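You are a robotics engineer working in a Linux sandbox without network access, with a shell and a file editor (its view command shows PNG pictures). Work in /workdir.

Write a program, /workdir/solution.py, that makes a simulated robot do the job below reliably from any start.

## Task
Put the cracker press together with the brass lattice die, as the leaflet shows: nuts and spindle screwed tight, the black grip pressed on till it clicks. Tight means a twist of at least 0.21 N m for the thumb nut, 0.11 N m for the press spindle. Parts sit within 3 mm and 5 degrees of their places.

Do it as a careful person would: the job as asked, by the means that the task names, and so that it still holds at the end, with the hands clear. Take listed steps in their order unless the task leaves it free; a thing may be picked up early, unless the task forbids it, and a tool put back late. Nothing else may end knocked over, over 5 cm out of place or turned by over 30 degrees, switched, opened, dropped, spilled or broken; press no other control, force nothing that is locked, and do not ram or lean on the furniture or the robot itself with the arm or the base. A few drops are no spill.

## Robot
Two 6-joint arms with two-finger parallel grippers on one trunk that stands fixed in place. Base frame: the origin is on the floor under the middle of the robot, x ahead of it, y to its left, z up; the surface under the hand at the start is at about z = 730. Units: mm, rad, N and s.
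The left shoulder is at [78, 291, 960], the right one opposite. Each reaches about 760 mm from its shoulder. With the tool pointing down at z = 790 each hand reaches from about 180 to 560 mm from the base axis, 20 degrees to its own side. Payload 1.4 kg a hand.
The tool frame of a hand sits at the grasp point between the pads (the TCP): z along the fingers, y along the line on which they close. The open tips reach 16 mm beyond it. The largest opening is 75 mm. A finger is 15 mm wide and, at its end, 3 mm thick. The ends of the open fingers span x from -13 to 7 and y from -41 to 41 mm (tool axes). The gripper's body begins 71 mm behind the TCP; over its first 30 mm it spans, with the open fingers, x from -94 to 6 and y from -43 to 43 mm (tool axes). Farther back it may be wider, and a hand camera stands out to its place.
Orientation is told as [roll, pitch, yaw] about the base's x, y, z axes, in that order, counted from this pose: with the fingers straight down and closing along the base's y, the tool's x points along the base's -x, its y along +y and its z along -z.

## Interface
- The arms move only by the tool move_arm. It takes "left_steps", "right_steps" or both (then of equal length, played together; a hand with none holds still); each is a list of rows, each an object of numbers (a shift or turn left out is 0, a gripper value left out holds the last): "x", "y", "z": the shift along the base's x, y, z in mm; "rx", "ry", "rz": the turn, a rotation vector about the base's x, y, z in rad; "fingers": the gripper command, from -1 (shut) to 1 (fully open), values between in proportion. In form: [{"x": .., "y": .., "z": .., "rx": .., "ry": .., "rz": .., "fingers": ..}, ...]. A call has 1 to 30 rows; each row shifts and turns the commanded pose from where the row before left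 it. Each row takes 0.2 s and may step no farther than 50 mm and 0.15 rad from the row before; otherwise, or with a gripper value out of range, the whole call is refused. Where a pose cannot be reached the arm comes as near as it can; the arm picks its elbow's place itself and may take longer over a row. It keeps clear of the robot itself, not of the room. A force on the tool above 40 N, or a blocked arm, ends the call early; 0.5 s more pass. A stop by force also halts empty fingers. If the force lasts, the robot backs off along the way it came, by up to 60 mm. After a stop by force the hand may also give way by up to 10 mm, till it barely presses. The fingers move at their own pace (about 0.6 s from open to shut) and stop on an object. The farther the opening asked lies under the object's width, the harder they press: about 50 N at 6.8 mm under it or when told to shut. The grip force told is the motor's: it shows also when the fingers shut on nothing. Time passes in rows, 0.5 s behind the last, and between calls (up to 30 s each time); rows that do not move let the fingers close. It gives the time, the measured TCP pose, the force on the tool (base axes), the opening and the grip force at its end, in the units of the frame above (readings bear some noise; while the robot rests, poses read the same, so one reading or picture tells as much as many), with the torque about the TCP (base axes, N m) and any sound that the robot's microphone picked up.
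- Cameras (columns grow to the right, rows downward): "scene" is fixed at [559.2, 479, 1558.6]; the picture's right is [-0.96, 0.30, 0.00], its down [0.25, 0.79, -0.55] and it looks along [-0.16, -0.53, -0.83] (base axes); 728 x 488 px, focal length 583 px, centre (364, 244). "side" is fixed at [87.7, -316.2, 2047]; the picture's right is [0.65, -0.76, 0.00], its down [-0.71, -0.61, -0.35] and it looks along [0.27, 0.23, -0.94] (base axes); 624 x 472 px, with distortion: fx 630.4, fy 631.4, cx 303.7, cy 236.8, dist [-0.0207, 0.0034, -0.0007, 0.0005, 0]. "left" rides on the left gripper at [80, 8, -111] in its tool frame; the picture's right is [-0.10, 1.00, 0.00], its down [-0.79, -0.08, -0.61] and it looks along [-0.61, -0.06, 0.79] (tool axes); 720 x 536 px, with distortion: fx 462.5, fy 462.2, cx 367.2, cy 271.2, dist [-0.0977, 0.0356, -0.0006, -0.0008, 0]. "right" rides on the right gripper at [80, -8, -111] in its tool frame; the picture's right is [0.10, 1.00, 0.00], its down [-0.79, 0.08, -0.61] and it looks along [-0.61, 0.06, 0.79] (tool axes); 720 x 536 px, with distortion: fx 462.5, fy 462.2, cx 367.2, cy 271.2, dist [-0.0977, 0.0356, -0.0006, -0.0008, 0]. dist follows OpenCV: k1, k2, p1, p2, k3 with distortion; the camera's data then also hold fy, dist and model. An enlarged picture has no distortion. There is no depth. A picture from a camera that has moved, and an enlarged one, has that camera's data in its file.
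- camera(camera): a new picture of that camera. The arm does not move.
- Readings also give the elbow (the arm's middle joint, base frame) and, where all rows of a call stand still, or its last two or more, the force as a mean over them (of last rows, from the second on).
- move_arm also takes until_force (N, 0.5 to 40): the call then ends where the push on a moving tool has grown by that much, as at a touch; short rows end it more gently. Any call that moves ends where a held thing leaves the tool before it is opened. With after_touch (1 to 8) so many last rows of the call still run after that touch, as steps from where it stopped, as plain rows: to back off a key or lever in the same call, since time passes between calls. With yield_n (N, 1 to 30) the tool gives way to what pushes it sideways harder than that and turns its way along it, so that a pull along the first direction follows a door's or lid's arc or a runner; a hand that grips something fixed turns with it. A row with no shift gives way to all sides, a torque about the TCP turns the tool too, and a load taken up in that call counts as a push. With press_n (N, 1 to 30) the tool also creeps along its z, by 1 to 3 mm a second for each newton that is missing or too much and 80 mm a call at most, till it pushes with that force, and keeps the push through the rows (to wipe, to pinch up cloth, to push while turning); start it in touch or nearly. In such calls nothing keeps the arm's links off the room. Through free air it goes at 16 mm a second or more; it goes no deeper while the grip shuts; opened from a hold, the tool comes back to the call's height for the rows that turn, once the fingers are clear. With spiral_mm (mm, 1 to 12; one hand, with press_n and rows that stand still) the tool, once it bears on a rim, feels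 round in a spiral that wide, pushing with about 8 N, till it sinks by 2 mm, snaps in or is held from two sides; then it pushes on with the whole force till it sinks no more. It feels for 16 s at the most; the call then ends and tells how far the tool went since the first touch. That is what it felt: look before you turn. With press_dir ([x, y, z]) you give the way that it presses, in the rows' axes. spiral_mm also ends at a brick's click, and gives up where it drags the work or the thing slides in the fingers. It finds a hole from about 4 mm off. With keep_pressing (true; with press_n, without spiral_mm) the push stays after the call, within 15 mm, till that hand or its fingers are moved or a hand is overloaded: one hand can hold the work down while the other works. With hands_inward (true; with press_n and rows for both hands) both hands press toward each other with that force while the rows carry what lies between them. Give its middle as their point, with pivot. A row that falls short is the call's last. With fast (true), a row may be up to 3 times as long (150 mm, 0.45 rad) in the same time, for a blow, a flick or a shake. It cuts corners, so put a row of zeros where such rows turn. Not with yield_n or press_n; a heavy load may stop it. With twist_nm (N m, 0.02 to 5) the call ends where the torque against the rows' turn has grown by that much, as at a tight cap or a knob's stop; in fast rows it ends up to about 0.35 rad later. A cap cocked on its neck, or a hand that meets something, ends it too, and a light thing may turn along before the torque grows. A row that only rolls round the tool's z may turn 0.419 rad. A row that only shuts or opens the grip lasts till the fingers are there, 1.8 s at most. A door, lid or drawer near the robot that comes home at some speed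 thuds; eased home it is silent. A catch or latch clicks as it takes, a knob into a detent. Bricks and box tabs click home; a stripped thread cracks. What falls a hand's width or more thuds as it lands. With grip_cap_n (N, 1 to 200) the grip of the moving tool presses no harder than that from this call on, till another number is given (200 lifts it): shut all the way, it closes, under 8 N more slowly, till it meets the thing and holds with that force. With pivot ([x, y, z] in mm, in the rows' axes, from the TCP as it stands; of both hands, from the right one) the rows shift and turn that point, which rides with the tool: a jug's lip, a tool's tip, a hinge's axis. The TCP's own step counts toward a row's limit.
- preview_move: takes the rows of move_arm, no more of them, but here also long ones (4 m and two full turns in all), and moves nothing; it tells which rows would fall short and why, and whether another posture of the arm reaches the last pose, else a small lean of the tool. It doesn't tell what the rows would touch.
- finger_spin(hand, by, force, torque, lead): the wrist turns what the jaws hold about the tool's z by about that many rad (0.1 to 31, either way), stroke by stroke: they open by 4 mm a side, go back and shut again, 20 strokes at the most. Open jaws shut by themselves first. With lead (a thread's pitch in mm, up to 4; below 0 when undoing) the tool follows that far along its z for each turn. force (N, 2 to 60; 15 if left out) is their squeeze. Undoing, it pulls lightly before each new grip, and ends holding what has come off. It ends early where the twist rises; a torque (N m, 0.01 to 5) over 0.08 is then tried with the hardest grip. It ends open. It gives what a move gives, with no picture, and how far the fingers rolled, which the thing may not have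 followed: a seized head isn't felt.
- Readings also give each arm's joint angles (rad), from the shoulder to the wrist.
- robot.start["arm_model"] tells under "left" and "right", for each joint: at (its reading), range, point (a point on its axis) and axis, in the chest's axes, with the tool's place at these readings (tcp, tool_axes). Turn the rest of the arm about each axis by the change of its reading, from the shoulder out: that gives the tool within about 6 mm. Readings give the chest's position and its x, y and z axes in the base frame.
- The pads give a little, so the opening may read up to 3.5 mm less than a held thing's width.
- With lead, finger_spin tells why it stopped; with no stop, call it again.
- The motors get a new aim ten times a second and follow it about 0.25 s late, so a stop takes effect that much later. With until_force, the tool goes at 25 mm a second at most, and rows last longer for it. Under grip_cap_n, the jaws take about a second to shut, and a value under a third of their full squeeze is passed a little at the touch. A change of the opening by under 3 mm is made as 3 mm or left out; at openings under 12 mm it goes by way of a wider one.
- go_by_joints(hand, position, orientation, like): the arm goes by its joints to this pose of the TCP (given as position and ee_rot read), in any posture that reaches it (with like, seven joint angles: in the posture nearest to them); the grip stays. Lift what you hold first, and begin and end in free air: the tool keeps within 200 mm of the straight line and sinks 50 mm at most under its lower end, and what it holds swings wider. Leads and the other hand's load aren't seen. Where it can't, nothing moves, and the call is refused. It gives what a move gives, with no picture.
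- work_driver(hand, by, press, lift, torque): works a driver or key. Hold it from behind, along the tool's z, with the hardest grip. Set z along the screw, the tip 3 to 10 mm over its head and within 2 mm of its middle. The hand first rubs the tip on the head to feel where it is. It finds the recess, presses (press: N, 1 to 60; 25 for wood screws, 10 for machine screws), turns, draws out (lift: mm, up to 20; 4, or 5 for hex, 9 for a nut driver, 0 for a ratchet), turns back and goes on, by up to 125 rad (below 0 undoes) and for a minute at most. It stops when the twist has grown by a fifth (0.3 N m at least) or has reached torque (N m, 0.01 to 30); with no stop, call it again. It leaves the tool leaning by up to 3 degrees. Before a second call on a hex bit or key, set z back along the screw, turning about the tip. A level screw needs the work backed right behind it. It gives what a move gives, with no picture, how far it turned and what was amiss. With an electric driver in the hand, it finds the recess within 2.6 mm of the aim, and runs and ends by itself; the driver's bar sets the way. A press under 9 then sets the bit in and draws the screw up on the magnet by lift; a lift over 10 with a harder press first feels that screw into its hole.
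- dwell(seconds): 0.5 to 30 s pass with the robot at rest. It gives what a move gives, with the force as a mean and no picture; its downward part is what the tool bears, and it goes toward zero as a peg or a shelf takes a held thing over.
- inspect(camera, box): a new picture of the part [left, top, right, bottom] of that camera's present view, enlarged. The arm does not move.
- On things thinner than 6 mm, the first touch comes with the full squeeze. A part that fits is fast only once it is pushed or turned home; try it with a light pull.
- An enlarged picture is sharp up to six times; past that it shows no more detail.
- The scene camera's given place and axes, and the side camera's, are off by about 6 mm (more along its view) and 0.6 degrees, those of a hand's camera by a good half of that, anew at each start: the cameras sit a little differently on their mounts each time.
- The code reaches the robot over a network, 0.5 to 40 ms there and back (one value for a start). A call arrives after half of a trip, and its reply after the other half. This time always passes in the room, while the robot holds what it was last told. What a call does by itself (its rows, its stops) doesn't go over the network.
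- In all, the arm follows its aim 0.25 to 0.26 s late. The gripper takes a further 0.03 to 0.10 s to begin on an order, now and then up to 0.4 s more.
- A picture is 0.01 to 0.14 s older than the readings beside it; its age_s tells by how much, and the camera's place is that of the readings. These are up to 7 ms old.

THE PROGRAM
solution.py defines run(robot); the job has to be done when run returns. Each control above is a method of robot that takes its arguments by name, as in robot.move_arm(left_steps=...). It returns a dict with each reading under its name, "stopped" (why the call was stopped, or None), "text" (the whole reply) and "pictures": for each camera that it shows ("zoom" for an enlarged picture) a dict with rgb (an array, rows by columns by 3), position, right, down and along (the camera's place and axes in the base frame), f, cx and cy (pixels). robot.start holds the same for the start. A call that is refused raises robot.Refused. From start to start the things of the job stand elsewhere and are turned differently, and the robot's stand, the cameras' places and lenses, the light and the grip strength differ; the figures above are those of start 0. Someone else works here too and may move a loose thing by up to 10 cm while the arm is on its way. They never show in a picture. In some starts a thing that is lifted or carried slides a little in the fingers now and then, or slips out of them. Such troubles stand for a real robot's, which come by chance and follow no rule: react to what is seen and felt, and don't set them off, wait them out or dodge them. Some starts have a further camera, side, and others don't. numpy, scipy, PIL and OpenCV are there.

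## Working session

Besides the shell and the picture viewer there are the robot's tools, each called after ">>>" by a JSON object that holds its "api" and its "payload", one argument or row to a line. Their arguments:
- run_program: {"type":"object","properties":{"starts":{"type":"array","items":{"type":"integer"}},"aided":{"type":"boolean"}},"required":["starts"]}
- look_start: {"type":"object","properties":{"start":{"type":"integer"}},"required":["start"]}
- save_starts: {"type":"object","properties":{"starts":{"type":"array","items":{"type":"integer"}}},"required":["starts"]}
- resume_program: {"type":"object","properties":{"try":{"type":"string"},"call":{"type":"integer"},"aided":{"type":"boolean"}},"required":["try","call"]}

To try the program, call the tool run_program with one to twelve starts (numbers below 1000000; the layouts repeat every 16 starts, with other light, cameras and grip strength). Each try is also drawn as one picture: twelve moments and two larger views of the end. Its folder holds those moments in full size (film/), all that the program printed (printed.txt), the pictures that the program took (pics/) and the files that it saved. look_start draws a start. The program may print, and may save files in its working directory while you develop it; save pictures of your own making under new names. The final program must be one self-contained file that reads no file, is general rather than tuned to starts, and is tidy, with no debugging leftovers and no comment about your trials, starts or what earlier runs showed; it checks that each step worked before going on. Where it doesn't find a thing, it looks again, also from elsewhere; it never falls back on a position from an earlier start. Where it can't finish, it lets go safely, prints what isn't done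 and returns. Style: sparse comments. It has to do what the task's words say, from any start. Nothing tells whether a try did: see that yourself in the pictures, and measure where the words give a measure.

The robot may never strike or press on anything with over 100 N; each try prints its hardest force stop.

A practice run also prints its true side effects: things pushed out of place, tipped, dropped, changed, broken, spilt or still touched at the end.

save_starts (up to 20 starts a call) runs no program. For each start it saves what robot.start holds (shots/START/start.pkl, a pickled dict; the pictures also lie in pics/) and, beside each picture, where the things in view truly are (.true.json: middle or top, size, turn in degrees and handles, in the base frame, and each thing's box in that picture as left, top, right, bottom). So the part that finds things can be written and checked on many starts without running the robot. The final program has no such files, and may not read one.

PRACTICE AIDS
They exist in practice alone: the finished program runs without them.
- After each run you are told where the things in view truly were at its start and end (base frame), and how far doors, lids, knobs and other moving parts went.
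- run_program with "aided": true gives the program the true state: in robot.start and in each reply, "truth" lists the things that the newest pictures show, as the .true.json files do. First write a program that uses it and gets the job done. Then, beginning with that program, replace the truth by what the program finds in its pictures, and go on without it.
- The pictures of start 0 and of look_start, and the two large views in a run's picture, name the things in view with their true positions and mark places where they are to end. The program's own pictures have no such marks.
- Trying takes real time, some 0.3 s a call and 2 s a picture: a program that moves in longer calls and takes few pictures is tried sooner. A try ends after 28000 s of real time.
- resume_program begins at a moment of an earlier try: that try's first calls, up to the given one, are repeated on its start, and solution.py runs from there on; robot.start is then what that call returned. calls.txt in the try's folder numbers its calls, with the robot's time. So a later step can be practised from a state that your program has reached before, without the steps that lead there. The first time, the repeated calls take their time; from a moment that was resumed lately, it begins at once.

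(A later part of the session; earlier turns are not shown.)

>>> {"api": "run_program", "payload": {
  "starts": [64,66,68,71,72,76,65,78,80,84,87,88]
}}

```text
start 64: the program ran to its end; ended at 2049 s after 1206 calls; force stops 0; side effects: none; picture: runs/047_start64/film.png
truly, at the start (base frame, mm): lattice die middle [470.0, 151.0, 759.0], turned -80.0 degrees; sealing ring middle [377.0, 47.0, 746.0], turned -108.0 degrees; press barrel middle [562.0, 120.0, 782.0], turned 165.0 degrees; piston middle [482.0, 56.0, 767.0], turned -55.0 degrees; barrel collar middle [560.0, 209.0, 749.0], turned 80.0 degrees; press yoke middle [355.0, -85.0, 748.0], turned -90.0 degrees; thumb nut middle [582.0, -108.0, 749.0], turned 52.0 degrees; thumb nut middle [326.0, -324.0, 749.0], turned 76.0 degrees; press spindle middle [598.0, -206.0, 756.0], turned -47.0 degrees; hand grip middle [404.0, -342.0, 757.0], turned -16.0 degrees; press stand middle [485.0, -75.0, 847.0], turned -90.0 degrees; plywood work board middle [570.0, -75.0, 747.0], turned -90.0 degrees; star die middle [350.0, 165.0, 759.0], turned -90.0 degrees; leaflet middle [734.0, -75.0, 875.0], turned -90.0 degrees
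truly, at the end (base frame, mm): lattice die middle [484.0, -76.0, 823.0], turned -125.0 degrees; sealing ring middle [484.0, -76.0, 826.0], turned -161.0 degrees; press barrel middle [484.0, -76.0, 870.0], turned 135.0 degrees; piston middle [484.0, -76.0, 865.0], turned -63.0 degrees; barrel collar middle [483.0, -75.0, 911.0], turned 41.0 degrees; press yoke middle [485.0, -76.0, 925.0], turned -91.0 degrees; thumb nut middle [483.0, -135.0, 938.0], turned -26.0 degrees; thumb nut middle [485.0, -15.0, 938.0], turned 99.0 degrees; press spindle middle [485.0, -76.0, 938.0], turned -162.0 degrees; hand grip middle [485.0, -76.0, 968.0], turned 21.0 degrees; star die middle [350.0, 165.0, 759.0], turned -90.0 degrees; orange t-shirt middle [560.0, -528.0, 752.0], its own corners (two of the hem, then the upper outer ends) [[583.0, -579.0, 733.0], [554.0, -524.0, 732.0], [622.0, -496.0, 731.0], [445.0, -572.0, 731.0]], the middle of its top edge [525.0, -483.0, 732.0], 22% lying open
t 2049.0

start 66: the program ran to its end; ended at 3213 s after 1874 calls; force stops 0; side effects: none; picture: runs/047_start66/film.png
truly, at the start (base frame, mm): lattice die middle [465.0, 222.0, 759.0], turned 168.0 degrees; sealing ring middle [384.0, 89.0, 746.0], turned 100.0 degrees; press barrel middle [579.0, 178.0, 782.0], turned 55.0 degrees; piston middle [485.0, 111.0, 767.0], turned -19.0 degrees; barrel collar middle [582.0, 267.0, 749.0], turned 6.0 degrees; press yoke middle [355.0, -35.0, 748.0], turned -90.0 degrees; thumb nut middle [367.0, -286.0, 749.0], turned 60.0 degrees; thumb nut middle [605.0, -114.0, 749.0], turned -8.0 degrees; press spindle middle [540.0, -278.0, 756.0], turned -15.0 degrees; hand grip middle [441.0, -156.0, 757.0],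 turned -12.0 degrees; star die middle [350.0, 215.0, 759.0], turned -90.0 degrees; press stand middle [485.0, -25.0, 847.0], turned -90.0 degrees; orange t-shirt middle [560.0, -478.0, 752.0], its own corners (two of the hem, then the upper outer ends) [[583.0, -529.0, 733.0], [554.0, -474.0, 732.0], [622.0, -446.0, 731.0], [445.0, -522.0, 731.0]], the middle of its top edge [525.0, -433.0, 732.0], 22% lying open; plywood work board middle [570.0, -25.0, 747.0], turned -90.0 degrees; folded teal t-shirt middle [443.0, -777.0, 761.0], turned -89.0 degrees; folded teal t-shirt middle [454.0, -784.0, 740.0], turned -91.0 degrees
truly, at the end (base frame, mm): lattice die middle [484.0, -24.0, 823.0], turned 121.0 degrees; sealing ring middle [483.0, -24.0, 826.0], turned 46.0 degrees; press barrel middle [484.0, -23.0, 870.0], turned -5.0 degrees; piston middle [484.0, -23.0, 865.0], turned -29.0 degrees; barrel collar middle [483.0, -23.0, 911.0], turned -40.0 degrees; press yoke middle [486.0, -25.0, 925.0], turned -91.0 degrees; thumb nut middle [484.0, -85.0, 938.0], turned 19.0 degrees; thumb nut middle [486.0, 35.0, 938.0], turned 6.0 degrees; press spindle middle [486.0, -25.0, 938.0], turned 161.0 degrees; hand grip middle [441.0, -156.0, 757.0], turned -12.0 degrees; star die middle [350.0, 215.0, 759.0], turned -90.0 degrees; orange t-shirt middle [560.0, -478.0, 752.0], its own corners (two of the hem, then the upper outer ends) [[583.0, -529.0, 733.0], [554.0, -474.0, 732.0], [622.0, -446.0, 731.0], [445.0, -522.0, 731.0]], the middle of its top edge [525.0, -433.0, 732.0], 22% lying open
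Stopped, as the hand is pushed off the spindle. Not done: screw the spindle tight; put the grip on; press the grip home
t 3213.3

start 68: the program ran to its end; ended at 2084 s after 1211 calls; force stops 0; side effects: none; picture: runs/047_start68/film.png
truly, at the start (base frame, mm): lattice die middle [593.0, -35.0, 759.0], turned -179.0 degrees; sealing ring middle [343.0, 81.0, 746.0], turned -170.0 degrees; press barrel middle [546.0, 54.0, 782.0], turned 1.0 degrees; piston middle [458.0, 210.0, 767.0], turned 120.0 degrees; barrel collar middle [552.0, 215.0, 749.0], turned 25.0 degrees; press yoke middle [339.0, -38.0, 748.0], turned 55.0 degrees; thumb nut middle [411.0, -264.0, 749.0], turned -77.0 degrees; thumb nut middle [422.0, -212.0, 749.0], turned -90.0 degrees; press spindle middle [571.0, -148.0, 756.0], turned -118.0 degrees; hand grip middle [541.0, -340.0, 757.0], turned 97.0 degrees; press stand middle [485.0, -75.0, 847.0], turned -90.0 degrees; star die middle [350.0, 165.0, 759.0], turned -90.0 degrees; plywood work board middle [570.0, -75.0, 747.0], turned -90.0 degrees; leaflet middle [734.0, -75.0, 875.0], turned -90.0 degrees
truly, at the end (base frame, mm): lattice die middle [483.0, -75.0, 823.0], turned 112.0 degrees; sealing ring middle [483.0, -76.0, 826.0], turned 144.0 degrees; press barrel middle [483.0, -75.0, 870.0], turned 23.0 degrees; piston middle [483.0, -74.0, 865.0], turned 89.0 degrees; barrel collar middle [484.0, -74.0, 911.0], turned -5.0 degrees; press yoke middle [484.0, -75.0, 925.0], turned 90.0 degrees; thumb nut middle [485.0, -15.0, 938.0], turned -77.0 degrees; thumb nut middle [483.0, -135.0, 938.0], turned -159.0 degrees; press spindle middle [484.0, -75.0, 938.0], turned 110.0 degrees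; hand grip middle [484.0, -75.0, 968.0], turned 133.0 degrees; star die middle [350.0, 165.0, 759.0], turned -90.0 degrees; orange t-shirt middle [560.0, -528.0, 752.0], its own corners (two of the hem, then the upper outer ends) [[583.0, -579.0, 733.0], [554.0, -524.0, 732.0], [622.0, -496.0, 731.0], [445.0, -572.0, 731.0]], the middle of its top edge [525.0, -483.0, 732.0], 22% lying open
t 2083.8

start 71: the program ran to its end; ended at 2030 s after 1212 calls; force stops 0; side effects: none; picture: runs/047_start71/film.png
truly, at the start (base frame, mm): lattice die middle [495.0, 165.0, 759.0], turned -90.0 degrees; sealing ring middle [366.0, -212.0, 746.0], turned -155.0 degrees; press barrel middle [615.0, 75.0, 782.0], turned -90.0 degrees; piston middle [515.0, 75.0, 767.0], turned -90.0 degrees; barrel collar middle [601.0, 200.0, 749.0], turned 28.0 degrees; press yoke middle [362.0, -68.0, 748.0], turned 79.0 degrees; thumb nut middle [451.0, -342.0, 749.0], turned -108.0 degrees; thumb nut middle [383.0, -390.0, 743.0], turned -172.0 degrees; press spindle middle [523.0, -264.0, 756.0], turned -131.0 degrees; hand grip middle [519.0, -342.0, 757.0], turned -63.0 degrees; star die middle [400.0, 165.0, 759.0], turned -90.0 degrees; orange t-shirt middle [610.0, -528.0, 752.0], its own corners (two of the hem, then the upper outer ends) [[633.0, -579.0, 733.0], [604.0, -524.0, 732.0], [672.0, -496.0, 731.0], [495.0, -572.0, 731.0]], the middle of its top edge [575.0, -483.0, 732.0], 22% lying open
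truly, at the end (base frame, mm): lattice die middle [534.0, -75.0, 823.0], turned -136.0 degrees; sealing ring middle [533.0, -75.0, 826.0], turned -177.0 degrees; press barrel middle [533.0, -75.0, 870.0], turned -76.0 degrees; piston middle [533.0, -75.0, 865.0], turned -112.0 degrees; barrel collar middle [531.0, -74.0, 911.0], turned 21.0 degrees; press yoke middle [535.0, -75.0, 925.0], turned 89.0 degrees; thumb nut middle [535.0, -15.0, 938.0], turned -80.0 degrees; thumb nut middle [534.0, -135.0, 938.0], turned -154.0 degrees; press spindle middle [535.0, -75.0, 938.0], turned -168.0 degrees; hand grip middle [535.0, -75.0, 968.0], turned -31.0 degrees; star die middle [400.0, 165.0, 759.0], turned -90.0 degrees; orange t-shirt middle [610.0, -528.0, 752.0], its own corners (two of the hem, then the upper outer ends) [[633.0, -579.0, 733.0], [604.0, -524.0, 732.0], [672.0, -496.0, 731.0], [495.0, -572.0, 731.0]], the middle of its top edge [575.0, -483.0, 732.0], 22% lying open
t 2029.8

start 72: the program ran to its end; ended at 2287 s after 1326 calls; force stops 0; side effects: none; picture: runs/047_start72/film.png
truly, at the start (base frame, mm): lattice die middle [355.0, -20.0, 759.0], turned -107.0 degrees; sealing ring middle [338.0, 108.0, 746.0], turned 75.0 degrees; press barrel middle [463.0, 265.0, 782.0], turned -131.0 degrees; piston middle [469.0, 150.0, 767.0], turned -180.0 degrees; barrel collar middle [587.0, 231.0, 749.0], turned -160.0 degrees; press yoke middle [573.0, -28.0, 748.0], turned 87.0 degrees; thumb nut middle [531.0, -158.0, 749.0], turned -38.0 degrees; thumb nut middle [579.0, -208.0, 749.0], turned -176.0 degrees; press spindle middle [537.0, -262.0, 756.0], turned -59.0 degrees; hand grip middle [464.0, -290.0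, 757.0], turned -45.0 degrees; star die middle [350.0, 215.0, 759.0], turned -90.0 degrees; orange t-shirt middle [560.0, -478.0, 752.0], its own corners (two of the hem, then the upper outer ends) [[583.0, -529.0, 733.0], [554.0, -474.0, 732.0], [622.0, -446.0, 731.0], [445.0, -522.0, 731.0]], the middle of its top edge [525.0, -433.0, 732.0], 22% lying open; folded teal t-shirt middle [443.0, -777.0, 761.0], turned -89.0 degrees; folded teal t-shirt middle [454.0, -784.0, 740.0], turned -91.0 degrees
truly, at the end (base frame, mm): lattice die middle [483.0, -25.0, 823.0], turned -145.0 degrees; sealing ring middle [483.0, -25.0, 826.0], turned 15.0 degrees; press barrel middle [483.0, -24.0, 870.0], turned 176.0 degrees; piston middle [483.0, -25.0, 865.0], turned 153.0 degrees; barrel collar middle [483.0, -23.0, 911.0], turned 162.0 degrees; press yoke middle [484.0, -25.0, 925.0], turned 89.0 degrees; thumb nut middle [484.0, 36.0, 938.0], turned 51.0 degrees; thumb nut middle [484.0, -84.0, 938.0], turned 23.0 degrees; press spindle middle [484.0, -25.0, 938.0], turned -154.0 degrees; hand grip middle [484.0, -25.0, 968.0], turned 13.0 degrees; star die middle [350.0, 215.0, 759.0], turned -90.0 degrees; orange t-shirt middle [560.0, -478.0, 752.0], its own corners (two of the hem, then the upper outer ends) [[583.0, -529.0, 733.0], [554.0, -474.0, 732.0], [622.0, -446.0, 731.0], [445.0, -522.0, 731.0]], the middle of its top edge [525.0, -433.0, 732.0], 22% lying open
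t 2287.4

start 76: the program ran to its end; ended at 2492 s after 1506 calls; force stops 0; side effects: none; picture: runs/047_start76/film.png
truly, at the start (base frame, mm): lattice die middle [522.0, 152.0, 759.0], turned 136.0 degrees; sealing ring middle [382.0, 36.0, 746.0], turned 99.0 degrees; press barrel middle [501.0, 45.0, 782.0], turned 106.0 degrees; piston middle [641.0, -156.0, 767.0], turned 103.0 degrees; barrel collar middle [659.0, 163.0, 749.0], turned -146.0 degrees; press yoke middle [405.0, -135.0, 748.0], turned -90.0 degrees; thumb nut middle [367.0, -403.0, 749.0], turned 101.0 degrees; thumb nut middle [525.0, -446.0, 737.0], turned -176.0 degrees; press spindle middle [385.0, -258.0, 756.0], turned 82.0 degrees; hand grip middle [524.0, -264.0, 757.0], turned 119.0 degrees; press stand middle [535.0, -125.0, 847.0], turned -90.0 degrees; star die middle [400.0, 115.0, 759.0], turned -90.0 degrees; plywood work board middle [620.0, -125.0, 747.0], turned -90.0 degrees
truly, at the end (base frame, mm): lattice die middle [534.0, -124.0, 823.0], turned 143.0 degrees; sealing ring middle [534.0, -124.0, 826.0], turned 53.0 degrees; press barrel middle [534.0, -124.0, 870.0], turned 68.0 degrees; piston middle [535.0, -123.0, 865.0], turned 80.0 degrees; barrel collar middle [533.0, -124.0, 911.0], turned -155.0 degrees; press yoke middle [535.0, -125.0, 925.0], turned 90.0 degrees; thumb nut middle [535.0, -65.0, 938.0], turned 159.0 degrees; thumb nut middle [535.0, -185.0, 938.0], turned 157.0 degrees; press spindle middle [535.0, -125.0, 938.0], turned -149.0 degrees; hand grip middle [535.0, -125.0, 968.0], turned 133.0 degrees; star die middle [400.0, 115.0, 759.0], turned -90.0 degrees; orange t-shirt middle [610.0, -578.0,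 752.0], its own corners (two of the hem, then the upper outer ends) [[633.0, -629.0, 733.0], [604.0, -574.0, 732.0], [672.0, -546.0, 731.0], [495.0, -622.0, 731.0]], the middle of its top edge [575.0, -533.0, 732.0], 22% lying open; press stand middle [535.0, -125.0, 847.0], turned -90.0 degrees
t 2492.0

start 65: the program ran to its end; ended at 2205 s after 1261 calls; force stops 0; side effects: none; picture: runs/047_start65/film.png
truly, at the start (base frame, mm): lattice die middle [441.0, 287.0, 759.0], turned -16.0 degrees; sealing ring middle [312.0, 172.0, 746.0], turned -26.0 degrees; press barrel middle [565.0, 175.0, 782.0], turned -90.0 degrees; piston middle [465.0, 175.0, 767.0], turned -90.0 degrees; barrel collar middle [585.0, 260.0, 749.0], turned -157.0 degrees; press yoke middle [368.0, 43.0, 748.0], turned 82.0 degrees; thumb nut middle [336.0, -88.0, 749.0], turned -148.0 degrees; thumb nut middle [325.0, -292.0, 740.0], turned 25.0 degrees; press spindle middle [404.0, -225.0, 756.0], turned 158.0 degrees; hand grip middle [523.0, -277.0, 757.0], turned 40.0 degrees; star die middle [350.0, 265.0, 759.0], turned -90.0 degrees; press stand middle [485.0, 25.0, 847.0], turned -90.0 degrees; plywood work board middle [570.0, 25.0, 747.0], turned -90.0 degrees
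truly, at the end (base frame, mm): lattice die middle [484.0, 26.0, 823.0], turned -14.0 degrees; sealing ring middle [484.0, 25.0, 826.0], turned -5.0 degrees; press barrel middle [483.0, 26.0, 870.0], turned -135.0 degrees; piston middle [482.0, 26.0, 865.0], turned -106.0 degrees; barrel collar middle [481.0, 26.0, 911.0], turned 163.0 degrees; press yoke middle [485.0, 24.0, 925.0], turned 90.0 degrees; thumb nut middle [485.0, 85.0, 938.0], turned -64.0 degrees; thumb nut middle [484.0, -35.0, 938.0], turned 26.0 degrees; press spindle middle [485.0, 24.0, 938.0], turned -162.0 degrees; hand grip middle [485.0, 24.0, 968.0], turned 82.0 degrees; star die middle [350.0, 265.0, 759.0], turned -90.0 degrees; orange t-shirt middle [560.0, -428.0, 752.0], its own corners (two of the hem, then the upper outer ends) [[583.0, -479.0, 733.0], [554.0, -424.0, 732.0], [622.0, -396.0, 731.0], [445.0, -472.0, 731.0]], the middle of its top edge [525.0, -383.0, 732.0], 22% lying open; folded teal t-shirt middle [443.0, -727.0, 761.0], turned -89.0 degrees; folded teal t-shirt middle [454.0, -734.0, 740.0], turned -91.0 degrees
t 2205.3

start 78: the program ran to its end; ended at 2185 s after 1274 calls; force stops 0; side effects: none; picture: runs/047_start78/film.png
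truly, at the start (base frame, mm): lattice die middle [439.0, 222.0, 759.0], turned -124.0 degrees; sealing ring middle [359.0, 57.0, 746.0], turned -16.0 degrees; press barrel middle [539.0, 142.0, 782.0], turned 180.0 degrees; piston middle [465.0, 125.0, 767.0], turned -90.0 degrees; barrel collar middle [549.0, 258.0, 749.0], turned 175.0 degrees; press yoke middle [314.0, -73.0, 748.0], turned -77.0 degrees; thumb nut middle [392.0, -346.0, 744.0], turned 173.0 degrees; thumb nut middle [385.0, -112.0, 749.0], turned -17.0 degrees; press spindle middle [552.0, -323.0, 756.0], turned -51.0 degrees; hand grip middle [503.0, -243.0, 757.0], turned 3.0 degrees; press stand middle [485.0, -25.0, 847.0], turned -90.0 degrees; star die middle [350.0, 215.0, 759.0], turned -90.0 degrees; plywood work board middle [570.0, -25.0, 747.0], turned -90.0 degrees
truly, at the end (base frame, mm): lattice die middle [483.0, -24.0, 823.0], turned -124.0 degrees; sealing ring middle [483.0, -25.0, 826.0], turned -71.0 degrees; press barrel middle [483.0, -24.0, 870.0], turned 135.0 degrees; piston middle [483.0, -25.0, 865.0], turned -107.0 degrees; barrel collar middle [483.0, -23.0, 911.0], turned 124.0 degrees; press yoke middle [484.0, -26.0, 925.0], turned -91.0 degrees; thumb nut middle [484.0, -85.0, 938.0], turned -82.0 degrees; thumb nut middle [485.0, 35.0, 938.0], turned -17.0 degrees; press spindle middle [484.0, -26.0, 938.0], turned 173.0 degrees; hand grip middle [484.0, -26.0, 968.0], turned 29.0 degrees; star die middle [350.0, 215.0, 759.0], turned -90.0 degrees; orange t-shirt middle [560.0, -478.0, 752.0], its own corners (two of the hem, then the upper outer ends) [[583.0, -529.0, 733.0], [554.0, -474.0, 732.0], [622.0, -446.0, 731.0], [445.0, -522.0, 731.0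]], the middle of its top edge [525.0, -433.0, 732.0], 22% lying open
t 2184.8

start 80: the program ran to its end; ended at 2087 s after 1240 calls; force stops 0; side effects: none; picture: runs/047_start80/film.png
truly, at the start (base frame, mm): lattice die middle [470.0, 151.0, 759.0], turned -80.0 degrees; sealing ring middle [377.0, 47.0, 746.0], turned -108.0 degrees; press barrel middle [562.0, 120.0, 782.0], turned 165.0 degrees; piston middle [482.0, 56.0, 767.0], turned -55.0 degrees; barrel collar middle [560.0, 209.0, 749.0], turned 80.0 degrees; press yoke middle [355.0, -85.0, 748.0], turned -90.0 degrees; thumb nut middle [582.0, -108.0, 749.0], turned 52.0 degrees; thumb nut middle [326.0, -324.0, 749.0], turned 76.0 degrees; press spindle middle [598.0, -206.0, 756.0], turned -47.0 degrees; hand grip middle [404.0, -342.0, 757.0], turned -16.0 degrees; star die middle [350.0, 165.0, 759.0], turned -90.0 degrees; press stand middle [485.0, -75.0, 847.0], turned -90.0 degrees; plywood work board middle [570.0, -75.0, 747.0], turned -90.0 degrees; leaflet middle [734.0, -75.0, 875.0], turned -90.0 degrees
truly, at the end (base frame, mm): lattice die middle [483.0, -75.0, 823.0], turned -117.0 degrees; sealing ring middle [484.0, -75.0, 826.0], turned -165.0 degrees; press barrel middle [483.0, -75.0, 870.0], turned 135.0 degrees; piston middle [483.0, -76.0, 865.0], turned -86.0 degrees; barrel collar middle [484.0, -74.0, 911.0], turned 41.0 degrees; press yoke middle [485.0, -76.0, 925.0], turned -91.0 degrees; thumb nut middle [484.0, -135.0, 938.0], turned -73.0 degrees; thumb nut middle [485.0, -15.0, 938.0], turned -147.0 degrees; press spindle middle [485.0, -76.0, 938.0], turned -161.0 degrees; hand grip middle [485.0, -76.0, 968.0],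 turned 20.0 degrees; star die middle [350.0, 165.0, 759.0], turned -90.0 degrees; orange t-shirt middle [560.0, -528.0, 752.0], its own corners (two of the hem, then the upper outer ends) [[583.0, -579.0, 733.0], [554.0, -524.0, 732.0], [622.0, -496.0, 731.0], [445.0, -572.0, 731.0]], the middle of its top edge [525.0, -483.0, 732.0], 22% lying open
t 2087.1

start 84: the program ran to its end; ended at 2208 s after 1355 calls; force stops 0; side effects: none; picture: runs/047_start84/film.png
truly, at the start (base frame, mm): lattice die middle [593.0, -35.0, 759.0], turned -179.0 degrees; sealing ring middle [343.0, 81.0, 746.0], turned -170.0 degrees; press barrel middle [546.0, 54.0, 782.0], turned 1.0 degrees; piston middle [458.0, 210.0, 767.0], turned 120.0 degrees; barrel collar middle [552.0, 215.0, 749.0], turned 25.0 degrees; press yoke middle [339.0, -38.0, 748.0], turned 55.0 degrees; thumb nut middle [411.0, -264.0, 749.0], turned -77.0 degrees; thumb nut middle [422.0, -212.0, 749.0], turned -90.0 degrees; press spindle middle [571.0, -148.0, 756.0], turned -118.0 degrees; hand grip middle [541.0, -340.0, 757.0], turned 97.0 degrees; star die middle [350.0, 165.0, 759.0], turned -90.0 degrees; press stand middle [485.0, -75.0, 847.0], turned -90.0 degrees; plywood work board middle [570.0, -75.0, 747.0], turned -90.0 degrees
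truly, at the end (base frame, mm): lattice die middle [479.0, -73.0, 823.0], turned 108.0 degrees; sealing ring middle [479.0, -72.0, 826.0], turned 125.0 degrees; press barrel middle [479.0, -73.0, 870.0], turned 19.0 degrees; barrel collar middle [479.0, -72.0, 911.0], turned -19.0 degrees; press yoke middle [480.0, -72.0, 925.0], turned 85.0 degrees; thumb nut middle [485.0, -12.0, 938.0], turned -37.0 degrees; thumb nut middle [475.0, -132.0, 938.0], turned -178.0 degrees; press spindle middle [480.0, -72.0, 938.0], turned -173.0 degrees; hand grip middle [480.0, -72.0, 968.0], turned 130.0 degrees; star die middle [350.0, 165.0, 759.0], turned -90.0 degrees; orange t-shirt middle [560.0, -528.0, 752.0], its own corners (two of the hem, then the upper outer ends) [[583.0, -579.0, 733.0], [554.0, -524.0, 732.0], [622.0, -496.0, 731.0], [445.0, -572.0, 731.0]], the middle of its top edge [525.0, -483.0, 732.0], 22% lying open
t 2207.8

start 87: the program ran to its end; ended at 2612 s after 1523 calls; force stops 0; side effects: none; picture: runs/047_start87/film.png
truly, at the start (base frame, mm): lattice die middle [495.0, 165.0, 759.0], turned -90.0 degrees; sealing ring middle [366.0, -212.0, 746.0], turned -155.0 degrees; press barrel middle [615.0, 75.0, 782.0], turned -90.0 degrees; piston middle [515.0, 75.0, 767.0], turned -90.0 degrees; barrel collar middle [601.0, 200.0, 749.0], turned 28.0 degrees; press yoke middle [362.0, -68.0, 748.0], turned 79.0 degrees; thumb nut middle [451.0, -342.0, 749.0], turned -108.0 degrees; thumb nut middle [383.0, -390.0, 743.0], turned -172.0 degrees; press spindle middle [523.0, -264.0, 756.0], turned -131.0 degrees; hand grip middle [519.0, -342.0, 757.0], turned -63.0 degrees; press stand middle [535.0, -75.0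, 847.0], turned -90.0 degrees; star die middle [400.0, 165.0, 759.0], turned -90.0 degrees; plywood work board middle [620.0, -75.0, 747.0], turned -90.0 degrees
truly, at the end (base frame, mm): lattice die middle [533.0, -76.0, 823.0], turned -136.0 degrees; sealing ring middle [533.0, -75.0, 826.0], turned -177.0 degrees; press barrel middle [534.0, -75.0, 870.0], turned -75.0 degrees; piston middle [533.0, -75.0, 865.0], turned -99.0 degrees; barrel collar middle [532.0, -74.0, 911.0], turned 22.0 degrees; press yoke middle [535.0, -75.0, 925.0], turned 90.0 degrees; thumb nut middle [534.0, -15.0, 938.0], turned 0.0 degrees; thumb nut middle [534.0, -135.0, 938.0], turned 163.0 degrees; press spindle middle [535.0, -75.0, 938.0], turned -170.0 degrees; hand grip middle [535.0, -75.0, 968.0], turned -29.0 degrees; star die middle [400.0, 165.0, 759.0], turned -90.0 degrees; orange t-shirt middle [610.0, -528.0, 752.0], its own corners (two of the hem, then the upper outer ends) [[633.0, -579.0, 733.0], [604.0, -524.0, 732.0], [672.0, -496.0, 731.0], [495.0, -572.0, 731.0]], the middle of its top edge [575.0, -483.0, 732.0], 22% lying open
t 2612.1

start 88: the program ran to its end; ended at 1929 s after 1108 calls; force stops 0; side effects: none; picture: runs/047_start88/film.png
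truly, at the start (base frame, mm): lattice die middle [355.0, -20.0, 759.0], turned -107.0 degrees; sealing ring middle [338.0, 108.0, 746.0], turned 75.0 degrees; press barrel middle [463.0, 265.0, 782.0], turned -131.0 degrees; piston middle [469.0, 150.0, 767.0], turned -180.0 degrees; barrel collar middle [587.0, 231.0, 749.0], turned -160.0 degrees; press yoke middle [573.0, -28.0, 748.0], turned 87.0 degrees; thumb nut middle [531.0, -158.0, 749.0], turned -38.0 degrees; thumb nut middle [579.0, -208.0, 749.0], turned -176.0 degrees; press spindle middle [537.0, -262.0, 756.0], turned -59.0 degrees; hand grip middle [464.0, -290.0, 757.0], turned -45.0 degrees; star die middle [350.0, 215.0, 759.0], turned -90.0 degrees; orange t-shirt middle [560.0, -478.0, 752.0], its own corners (two of the hem, then the upper outer ends) [[583.0, -529.0, 733.0], [554.0, -474.0, 732.0], [622.0, -446.0, 731.0], [445.0, -522.0, 731.0]], the middle of its top edge [525.0, -433.0, 732.0], 22% lying open; folded teal t-shirt middle [443.0, -777.0, 761.0], turned -89.0 degrees; folded teal t-shirt middle [454.0, -784.0, 740.0], turned -91.0 degrees
truly, at the end (base frame, mm): lattice die middle [485.0, -25.0, 823.0], turned -145.0 degrees; sealing ring middle [484.0, -25.0, 826.0], turned 15.0 degrees; press barrel middle [484.0, -25.0, 870.0], turned 177.0 degrees; piston middle [484.0, -25.0, 865.0], turned 165.0 degrees; barrel collar middle [484.0, -24.0, 911.0], turned 163.0 degrees; press yoke middle [485.0, -25.0, 925.0], turned 90.0 degrees; thumb nut middle [485.0, 35.0, 938.0], turned 18.0 degrees; thumb nut middle [485.0, -85.0, 938.0], turned 43.0 degrees; press spindle middle [535.0, -263.0, 756.0], turned -148.0 degrees; hand grip middle [464.0, -290.0, 757.0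], turned -45.0 degrees; star die middle [350.0, 215.0, 759.0], turned -90.0 degrees; orange t-shirt middle [560.0, -478.0, 752.0], its own corners (two of the hem, then the upper outer ends) [[583.0, -529.0, 733.0], [554.0, -474.0, 732.0], [622.0, -446.0, 731.0], [445.0, -522.0, 731.0]], the middle of its top edge [525.0, -433.0, 732.0], 22% lying open
Stopped, as the hand is pushed off the thumb nut. Not done: tighten a thumb nut; start the spindle; screw the spindle tight; put the grip on; press the grip home
t 1928.9
```

```bash
cd /workdir; for r in runs/047_start*; do echo "== $r"; grep "TROUBLE\|STOP\|SHORT" $r/log.txt | cut -c1-140 | head -12; done
```

```text
== runs/047_start64
   STOP 666 move_arm stopped in row 9 (right hand): the held thing left the tool; the commanded pose is now the measured one
== runs/047_start65
TROUBLE the thumb nut is not where it was 255 336.8
TROUBLE the thumb nut is not where it was 286 394.3
   STOP 594 move_arm stopped in row 11 (right hand): the held thing left the tool; the commanded pose is now the measured one
   STOP 1167 move_arm stopped in row 5 (right hand): the held thing left the tool; the commanded pose is now the measured one
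TROUBLE stopped in row 5 (right hand): the held thing left the tool; the commanded pose is now the measured one 1167 2051.0
== runs/047_start66
TROUBLE the lattice die is not where it was 46 86.2
   STOP 260 move_arm stopped in row 5 (left hand): the held thing left the tool; the commanded pose is now the measured one
TROUBLE stopped in row 5 (left hand): the held thing left the tool; the commanded pose is now the measured one 260 397.5
   STOP 837 move_arm stopped in row 10 (right hand): the held thing left the tool; the commanded pose is now the measured one
TROUBLE the hand is pushed off the spindle 1408 2378.2
TROUBLE the hand is pushed off the spindle 1505 2533.7
TROUBLE the hand is pushed off the spindle 1633 2756.1
TROUBLE the hand is pushed off the spindle 1673 2835.7
TROUBLE the hand is pushed off the spindle 1761 2984.3
TROUBLE the hand is pushed off the spindle 1820 3095.4
TROUBLE the hand is pushed off the spindle 1842 3145.1
TROUBLE the hand is pushed off the spindle 1872 3205.4
== runs/047_start68
TROUBLE the sealing ring is not where it was 75 132.3
   STOP 838 move_arm stopped in row 10 (right hand): the held thing left the tool; the commanded pose is now the measured one
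== runs/047_start71
   STOP 552 move_arm stopped in row 9 (right hand): the held thing left the tool; the commanded pose is now the measured one
   STOP 573 move_arm stopped in row 10 (right hand): the held thing left the tool; the commanded pose is now the measured one
   STOP 584 move_arm stopped in row 10 (right hand): the held thing left the tool; the commanded pose is now the measured one
   STOP 589 move_arm stopped in row 9 (right hand): the held thing left the tool; the commanded pose is now the measured one
   STOP 600 move_arm stopped in row 9 (right hand): the held thing left the tool; the commanded pose is now the measured one
   STOP 606 move_arm stopped in row 9 (right hand): the held thing left the tool; the commanded pose is now the measured one
   STOP 611 move_arm stopped in row 8 (right hand): the held thing left the tool; the commanded pose is now the measured one
   STOP 624 move_arm stopped in row 10 (right hand): the held thing left the tool; the commanded pose is now the measured one
   STOP 642 move_arm stopped in row 11 (right hand): the held thing left the tool; the commanded pose is now the measured one
== runs/047_start72
TROUBLE the grip is not where it was 1249 2182.1
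== runs/047_start76
TROUBLE the spindle is not where it was 907 1498.0
TROUBLE the hand is pushed off the spindle 1217 2038.8
TROUBLE the hand is pushed off the spindle 1269 2139.3
TROUBLE the hand is pushed off the spindle 1315 2222.0
== runs/047_start78
== runs/047_start80
   STOP 697 move_arm stopped in row 9 (right hand): the held thing left the tool; the commanded pose is now the measured one
== runs/047_start84
TROUBLE the stand is not where it was 835 1380.7
== runs/047_start87
TROUBLE the lattice die is nowhere to be seen 120 276.7
TROUBLE the collar is not where it was 308 533.0
TROUBLE the collar is nowhere to be seen 400 683.5
   STOP 898 move_arm stopped in row 10 (right hand): the held thing left the tool; the commanded pose is now the measured one
   STOP 1103 move_arm stopped in row 11 (right hand): the held thing left the tool; the commanded pose is now the measured one
== runs/047_start88
TROUBLE the hand is pushed off the thumb nut 669 1143.8
TROUBLE the hand is pushed off the thumb nut 870 1480.6
TROUBLE the hand is pushed off the thumb nut 909 1547.8
TROUBLE the hand is pushed off the thumb nut 948 1619.3
TROUBLE the hand is pushed off the thumb nut 966 1651.1
TROUBLE the hand is pushed off the thumb nut 985 1687.5
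TROUBLE the hand is pushed off the thumb nut 1026 1766.7
TROUBLE the hand is pushed off the thumb nut 1066 1844.6
TROUBLE the hand is pushed off the thumb nut 1106 1922.8
```

```bash
cd /workdir; for s in 66 88; do echo == $s; grep -n "OFF" runs/047_start$s/log.txt | cut -c1-330 | head -9; done; for r in runs/047_start*; do echo $r; awk '/===== 5/,/===== 6/' $r/log.txt | grep "middle\|seated" | cut -c1-110; done
```

```text
== 66
667:OFF 0.8 [12.2  -1.77 -1.58 -0.93 -0.71 -0.46] [13.96 -5.5  -4.13 -0.87 -0.56 -0.38] [-0.   -0.02  0.02 -0.   -0.   -0.  ] [0.71 0.44 1.71 0.02 1.86 0.21] [ 7.9 -9.5  0.1]
760:OFF 0.9600000000000001 [11.73 -3.77 -0.67 -1.44 -1.27 -0.23] [15.79 -9.12 -2.07 -1.52 -1.28 -0.14] [-0.   -0.02  0.03 -0.   -0.   -0.  ] [ 0.67  0.42  1.75 -0.04  1.69  0.1 ] [ 9.6 -9.5  0.2]
890:OFF 0.48 [13.1   1.91 -2.92 -0.4  -0.43  0.06] [14.73 -2.13 -6.92 -0.24 -0.29  0.12] [-0.   -0.02  0.02 -0.   -0.   -0.  ] [0.78 0.53 1.54 0.23 2.18 0.48] [  8.6 -10.1   0.3]
934:OFF 1.825403959015607 [  3.65 -11.46  -1.76  -0.94  -0.09  -1.95] [  2.6  -12.66  -0.8   -0.96  -0.2   -1.89] [-0.  0. -0.  0. -0. -0.] [ 0.48  0.59  1.42  0.38  0.81 -0.61] [-0.4  0.7  0. ]
1024:OFF 0.32 [10.83  3.2  -4.23 -0.44 -0.22  0.56] [13.53 -2.16 -8.63 -0.33 -0.2   0.61] [-0.   -0.03  0.03 -0.   -0.   -0.  ] [0.81 0.6  1.41 0.41 2.31 0.66] [ 3.6 -7.5  1.1]
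1091:OFF 2.0943951023931953 [  0.06 -12.31  -0.52  -1.51   0.57  -2.5 ] [ -0.94 -13.52   0.33  -1.45   0.45  -2.47] [-0.  0. -0.  0. -0. -0.] [ 0.45  0.78  1.06  0.83  0.62 -0.98] [-2.4 -0.2  0. ]
1112:OFF 1.598396471686981 [  6.57 -11.41  -3.35  -0.9   -0.55  -2.38] [  5.28 -12.83  -2.28  -1.02  -0.66  -2.34] [-0.  0. -0.  0. -0. -0.] [ 0.52  0.51  1.59  0.16  1.01 -0.4 ] [-1.3 -0.1 -0.3]
1144:OFF 1.8345586675299628 [  3.71 -11.48  -4.31  -0.93  -0.02  -1.87] [  2.67 -12.69  -3.36  -0.94  -0.13  -1.81] [-0.  0. -0.  0. -0. -0.] [ 0.48  0.6   1.42  0.38  0.81 -0.62] [-0.2  0.5  0. ]
== 88
308:OFF 2.0943951023931953 [11.1  -4.76  3.37 -0.75 -0.87 -0.69] [11.46 -6.49  4.14 -0.68 -0.86 -0.76] [ 0.  0. -0.  0.  0.  0.] [ 0.76  0.36  1.96 -0.17  2.65  0.55] [ 0.  -0.8  1. ]
423:OFF 2.0943951023931953 [12.66 -6.25 -0.59 -1.22 -0.59 -1.24] [13.   -7.93  0.15 -1.16 -0.57 -1.33] [ 0.  0. -0.  0.  0.  0.] [ 0.76  0.38  1.95 -0.17  2.66  0.55] [ 0.3  0.8 -0.4]
455:OFF 2.0943951023931953 [13.23 -6.57 -0.59 -1.15 -0.55 -1.08] [13.6  -8.19  0.25 -1.08 -0.55 -1.15] [ 0.  0. -0.  0.  0.  0.] [ 0.76  0.38  1.95 -0.17  2.65  0.55] [ 0.6  0.2 -0.2]
491:OFF 2.0943951023931953 [13.79  1.43 -1.41 -0.64 -0.46  0.11] [14.06 -0.12 -0.48 -0.6  -0.47  0.07] [ 0.  0. -0.  0.  0.  0.] [ 0.77  0.39  1.94 -0.18  2.64  0.54] [ 0.2 -0.1  1.1]
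506:OFF 0 [ 7.07  0.34 -4.5  -0.32 -0.09  0.26] [12.66  2.28 -4.52  0.1  -0.39  0.3 ] [-0.   -0.02  0.03 -0.    0.01 -0.  ] [ 0.17  0.73  1.27  1.04  0.34 -1.54] [ 0.4 -0.3 -0.3]
521:OFF 0 [10.13  4.25  8.38  2.48 -1.1   0.55] [15.12  7.86 14.03  3.94 -1.75  0.87] [-0.   -0.01  0.03 -0.    0.02 -0.  ] [ 0.17  0.73  1.25  1.05  0.29 -1.56] [2.1 0.2 4.1]
561:OFF 2.0943951023931953 [13.83 -1.34  0.57 -0.53 -0.6  -0.43] [14.11 -2.79  1.61 -0.48 -0.63 -0.47] [ 0.  0. -0.  0.  0.  0.] [ 0.76  0.38  1.94 -0.17  2.64  0.55] [ 0.  -0.6  1.2]
600:OFF 2.0943951023931953 [12.57 -2.44 -1.72 -1.06 -0.4  -0.33] [12.88 -3.68 -1.06 -0.97 -0.33 -0.27] [ 0.    0.   -0.    0.    0.01  0.  ] [ 0.76  0.38  1.95 -0.18  2.65  0.54] [-0.9 -2.3  0.1]
640:OFF 2.0943951023931953 [12.4  -1.56 -0.84 -0.99 -0.66 -0.64] [12.65 -2.91  0.04 -0.9  -0.64 -0.65] [ 0.    0.   -0.    0.    0.01  0.  ] [ 0.77  0.38  1.94 -0.17  2.65  0.55] [-2.2 -1.8  0.1]
runs/047_start64
    middle [ 0.48 -0.81] None
    middle [ 0.75 -0.9 ] None
    middle [ 0.4  -0.77] None
  seated collar 0.64 [ 0.1  -0.91 -0.94  0.79  0.4   0.  ]
runs/047_start65
    middle [ 1.86 -0.67] None
    middle [ 1.93 -0.93] None
    middle [ 0.23 -0.92] None
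  seated collar 0.54 [-1.48 -0.31 -1.23 -0.23 -0.84  0.  ]
runs/047_start66
    middle [-1.27  1.21] None
    middle [-0.34  0.84] None
    middle [0.2  0.37] None
  seated collar 0.68 [ 0.16  0.42 -1.34  0.28  0.51  0.  ]
runs/047_start68
    middle [-2.17  0.19] None
    middle [0.01 0.67] None
  seated collar 0.69 [ 0.93 -0.12 -1.63  0.35  0.38 -0.  ]
runs/047_start71
    middle [ 1.16 -1.18] None
    middle [ 0.78 -1.14] None
    middle [ 0.88 -1.13] None
  seated collar 0.73 [ 0.07 -0.85 -0.25  0.13  0.32 -0.  ]
runs/047_start72
    middle [-0.38 -0.75] None
    middle [-0.75 -0.42] None
    middle [ 3.34 -4.32] None
  seated collar 0.81 [-0.05 -0.89 -1.34  0.2   0.32 -0.  ]
runs/047_start76
    middle [ 2.12 -0.59] None
    middle [ 2.58 -0.74] None
    middle [ 1.92 -0.54] None
  seated collar 0.73 [ 0.58 -0.24 -1.25  0.02  0.53 -0.  ]
runs/047_start78
    middle [-1.22  1.08] None
    middle [-0.5   0.54] None
  seated collar 0.62 [-0.66  0.86 -0.82  0.37  0.49  0.  ]
runs/047_start80
    middle [ 0.76 -0.72] None
    middle [ 1.01 -0.98] None
    middle [ 0.8  -0.95] None
  seated collar 0.72 [ 1.04 -0.9  -0.7   0.46  0.68 -0.  ]
runs/047_start84
    middle [-0.51 -0.6 ] None
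  seated collar 0.72 [-0.32 -0.54 -1.09  0.51  0.28  0.  ]
runs/047_start87
  seated collar 0.23 [ 0.27 -0.09  0.97  0.24  0.32 -0.  ]
  seated collar 0.19 [-0.86 -0.24 -3.04  0.82 -1.62  0.  ]
  seated collar 0.25 [ 0.26 -0.51  2.73  0.51 -0.22  0.  ]
  seated collar 0.25 [ 0.21  0.23  0.72 -0.85  0.33 -0.  ]
    middle [ 2.54 -1.24] None
    middle [ 0.47 -0.54] None
  seated collar 0.73 [ 0.23 -0.35 -0.21  0.22  0.3  -0.  ]
runs/047_start88
    middle [-0.25 -0.58] None
  seated collar 0.63 [-0.49 -0.5  -0.46  0.78  0.62  0.  ]
```

```bash
cd /workdir; sed -n '285,312p' runs/047_start88/log.txt | cut -c1-200; echo; sed -n '660,672p' runs/047_start88/calls.txt | cut -c1-400
```

```text
    stroke 1.63 28.4 11.0 0.07 [ 4.05  0.24 -1.42]
    grip [ 1.58 -0.21  0.98]
    stroke 1.63 28.4 9.8 0.02 [ 5.11 -1.26  1.35]
  gauge thumb nut 0.58 [ 0.25  0.04 -0.3 ] count 0.0 []
      LAG 649 [ 6.28  1.59 -7.78] [ 2.9 -0.8 -1.2] [ 0.17  0.71  1.3   1.03  0.33 -1.55]
      LAG 650 [ 7.59  1.24 -5.54] [10.3 -2.3 -0.4] [ 0.17  0.7   1.3   1.02  0.33 -1.55]
    grip [ 2.17  0.24 -0.22]
      LAG 653 [10.03 -5.33  0.85] [ 2.6 -3.1  0.4] [ 0.77  0.37  1.95 -0.15  2.65  0.56]
    stroke 2.09 28.4 9.1 0.19 [ 9.47 -3.47  0.15]
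      LAG 654 [10.13 -6.03  0.85] [-0.4  1.2  0.1] [ 0.77  0.37  1.95 -0.15  2.65  0.56]
      LAG 657 [ 8.14 -0.27 -5.06] [-0.1  0.4 -0.4] [ 0.17  0.71  1.31  1.03  0.33 -1.54]
      LAG 658 [ 6.47  1.07 -6.23] [ 8.  -1.4  0.2] [ 0.17  0.7   1.32  1.02  0.33 -1.54]
      LAG 659 [ 6.68  0.15 -6.99] [-4.6  1.1 -0.8] [ 0.17  0.7   1.31  1.04  0.33 -1.55]
    grip [-0.01 -0.16 -1.16]
      LAG 660 [ 7.48  0.55 -6.19] [-2.2  0.6 -0.1] [ 0.17  0.7   1.31  1.03  0.33 -1.55]
      LAG 661 [10.56 -5.29  0.74] [-0.4 -3.5 -0.6] [ 0.76  0.36  1.96 -0.17  2.64  0.55]
    stroke 2.09 28.1 10.5 0.14 [10.04 -3.64 -0.05]
      LAG 665 [ 7.24  0.58 -6.68] [-6.9  1.6 -1.5] [ 0.17  0.71  1.31  1.03  0.33 -1.54]
      LAG 666 [ 7.54  1.48 -5.63] [10.6 -2.5  0.3] [ 0.17  0.7   1.31  1.03  0.33 -1.54]
    grip [ 0.78  1.2  -0.28]
      LAG 668 [11.16 -5.79  3.54] [-1.  -4.6  0.8] [ 0.76  0.36  1.96 -0.17  2.65  0.55]
    stroke 2.09 27.4 12.4 0.12 [10.79 -4.07  2.76]
      LAG 669 [11.46 -6.49  4.14] [ 0.  -0.8  1. ] [ 0.76  0.36  1.96 -0.17  2.65  0.55]
OFF 2.0943951023931953 [11.1  -4.76  3.37 -0.75 -0.87 -0.69] [11.46 -6.49  4.14 -0.68 -0.86 -0.76] [ 0.  0. -0.  0.  0.  0.] [ 0.76  0.36  1.96 -0.17  2.65  0.55] [ 0.  -0.8  1. ]
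TROUBLE the hand is pushed off the thumb nut 669 1143.8
      LAG 670 [ 7.44  1.55 -6.02] [ 3.6  5.8 -1.9] [ 0.75  0.35  1.89 -0.11  2.64  0.52]
      LAG 671 [ 7.8  1.2 -5.4] [ 0.5  0.1 -0.6] [-0.43 -0.08  1.75  1.18  1.58  0.01]
      LAG 675 [ 8.97  0.48 -2.54] [1.1 0.2 0.1] [ 0.6   0.04  1.9   0.53  1.6  -0.02]

660 1121.6 s move_arm
661 1126.7 s move_arm
662 1127.6 s move_arm
663 1133.1 s move_arm
664 1134.2 s move_arm
665 1134.9 s move_arm
666 1135.7 s move_arm
667 1137.4 s move_arm
668 1142.5 s move_arm
669 1143.8 s move_arm
670 1145.6 s move_arm
671 1150.0 s move_arm
672 1153.6 s move_arm
```

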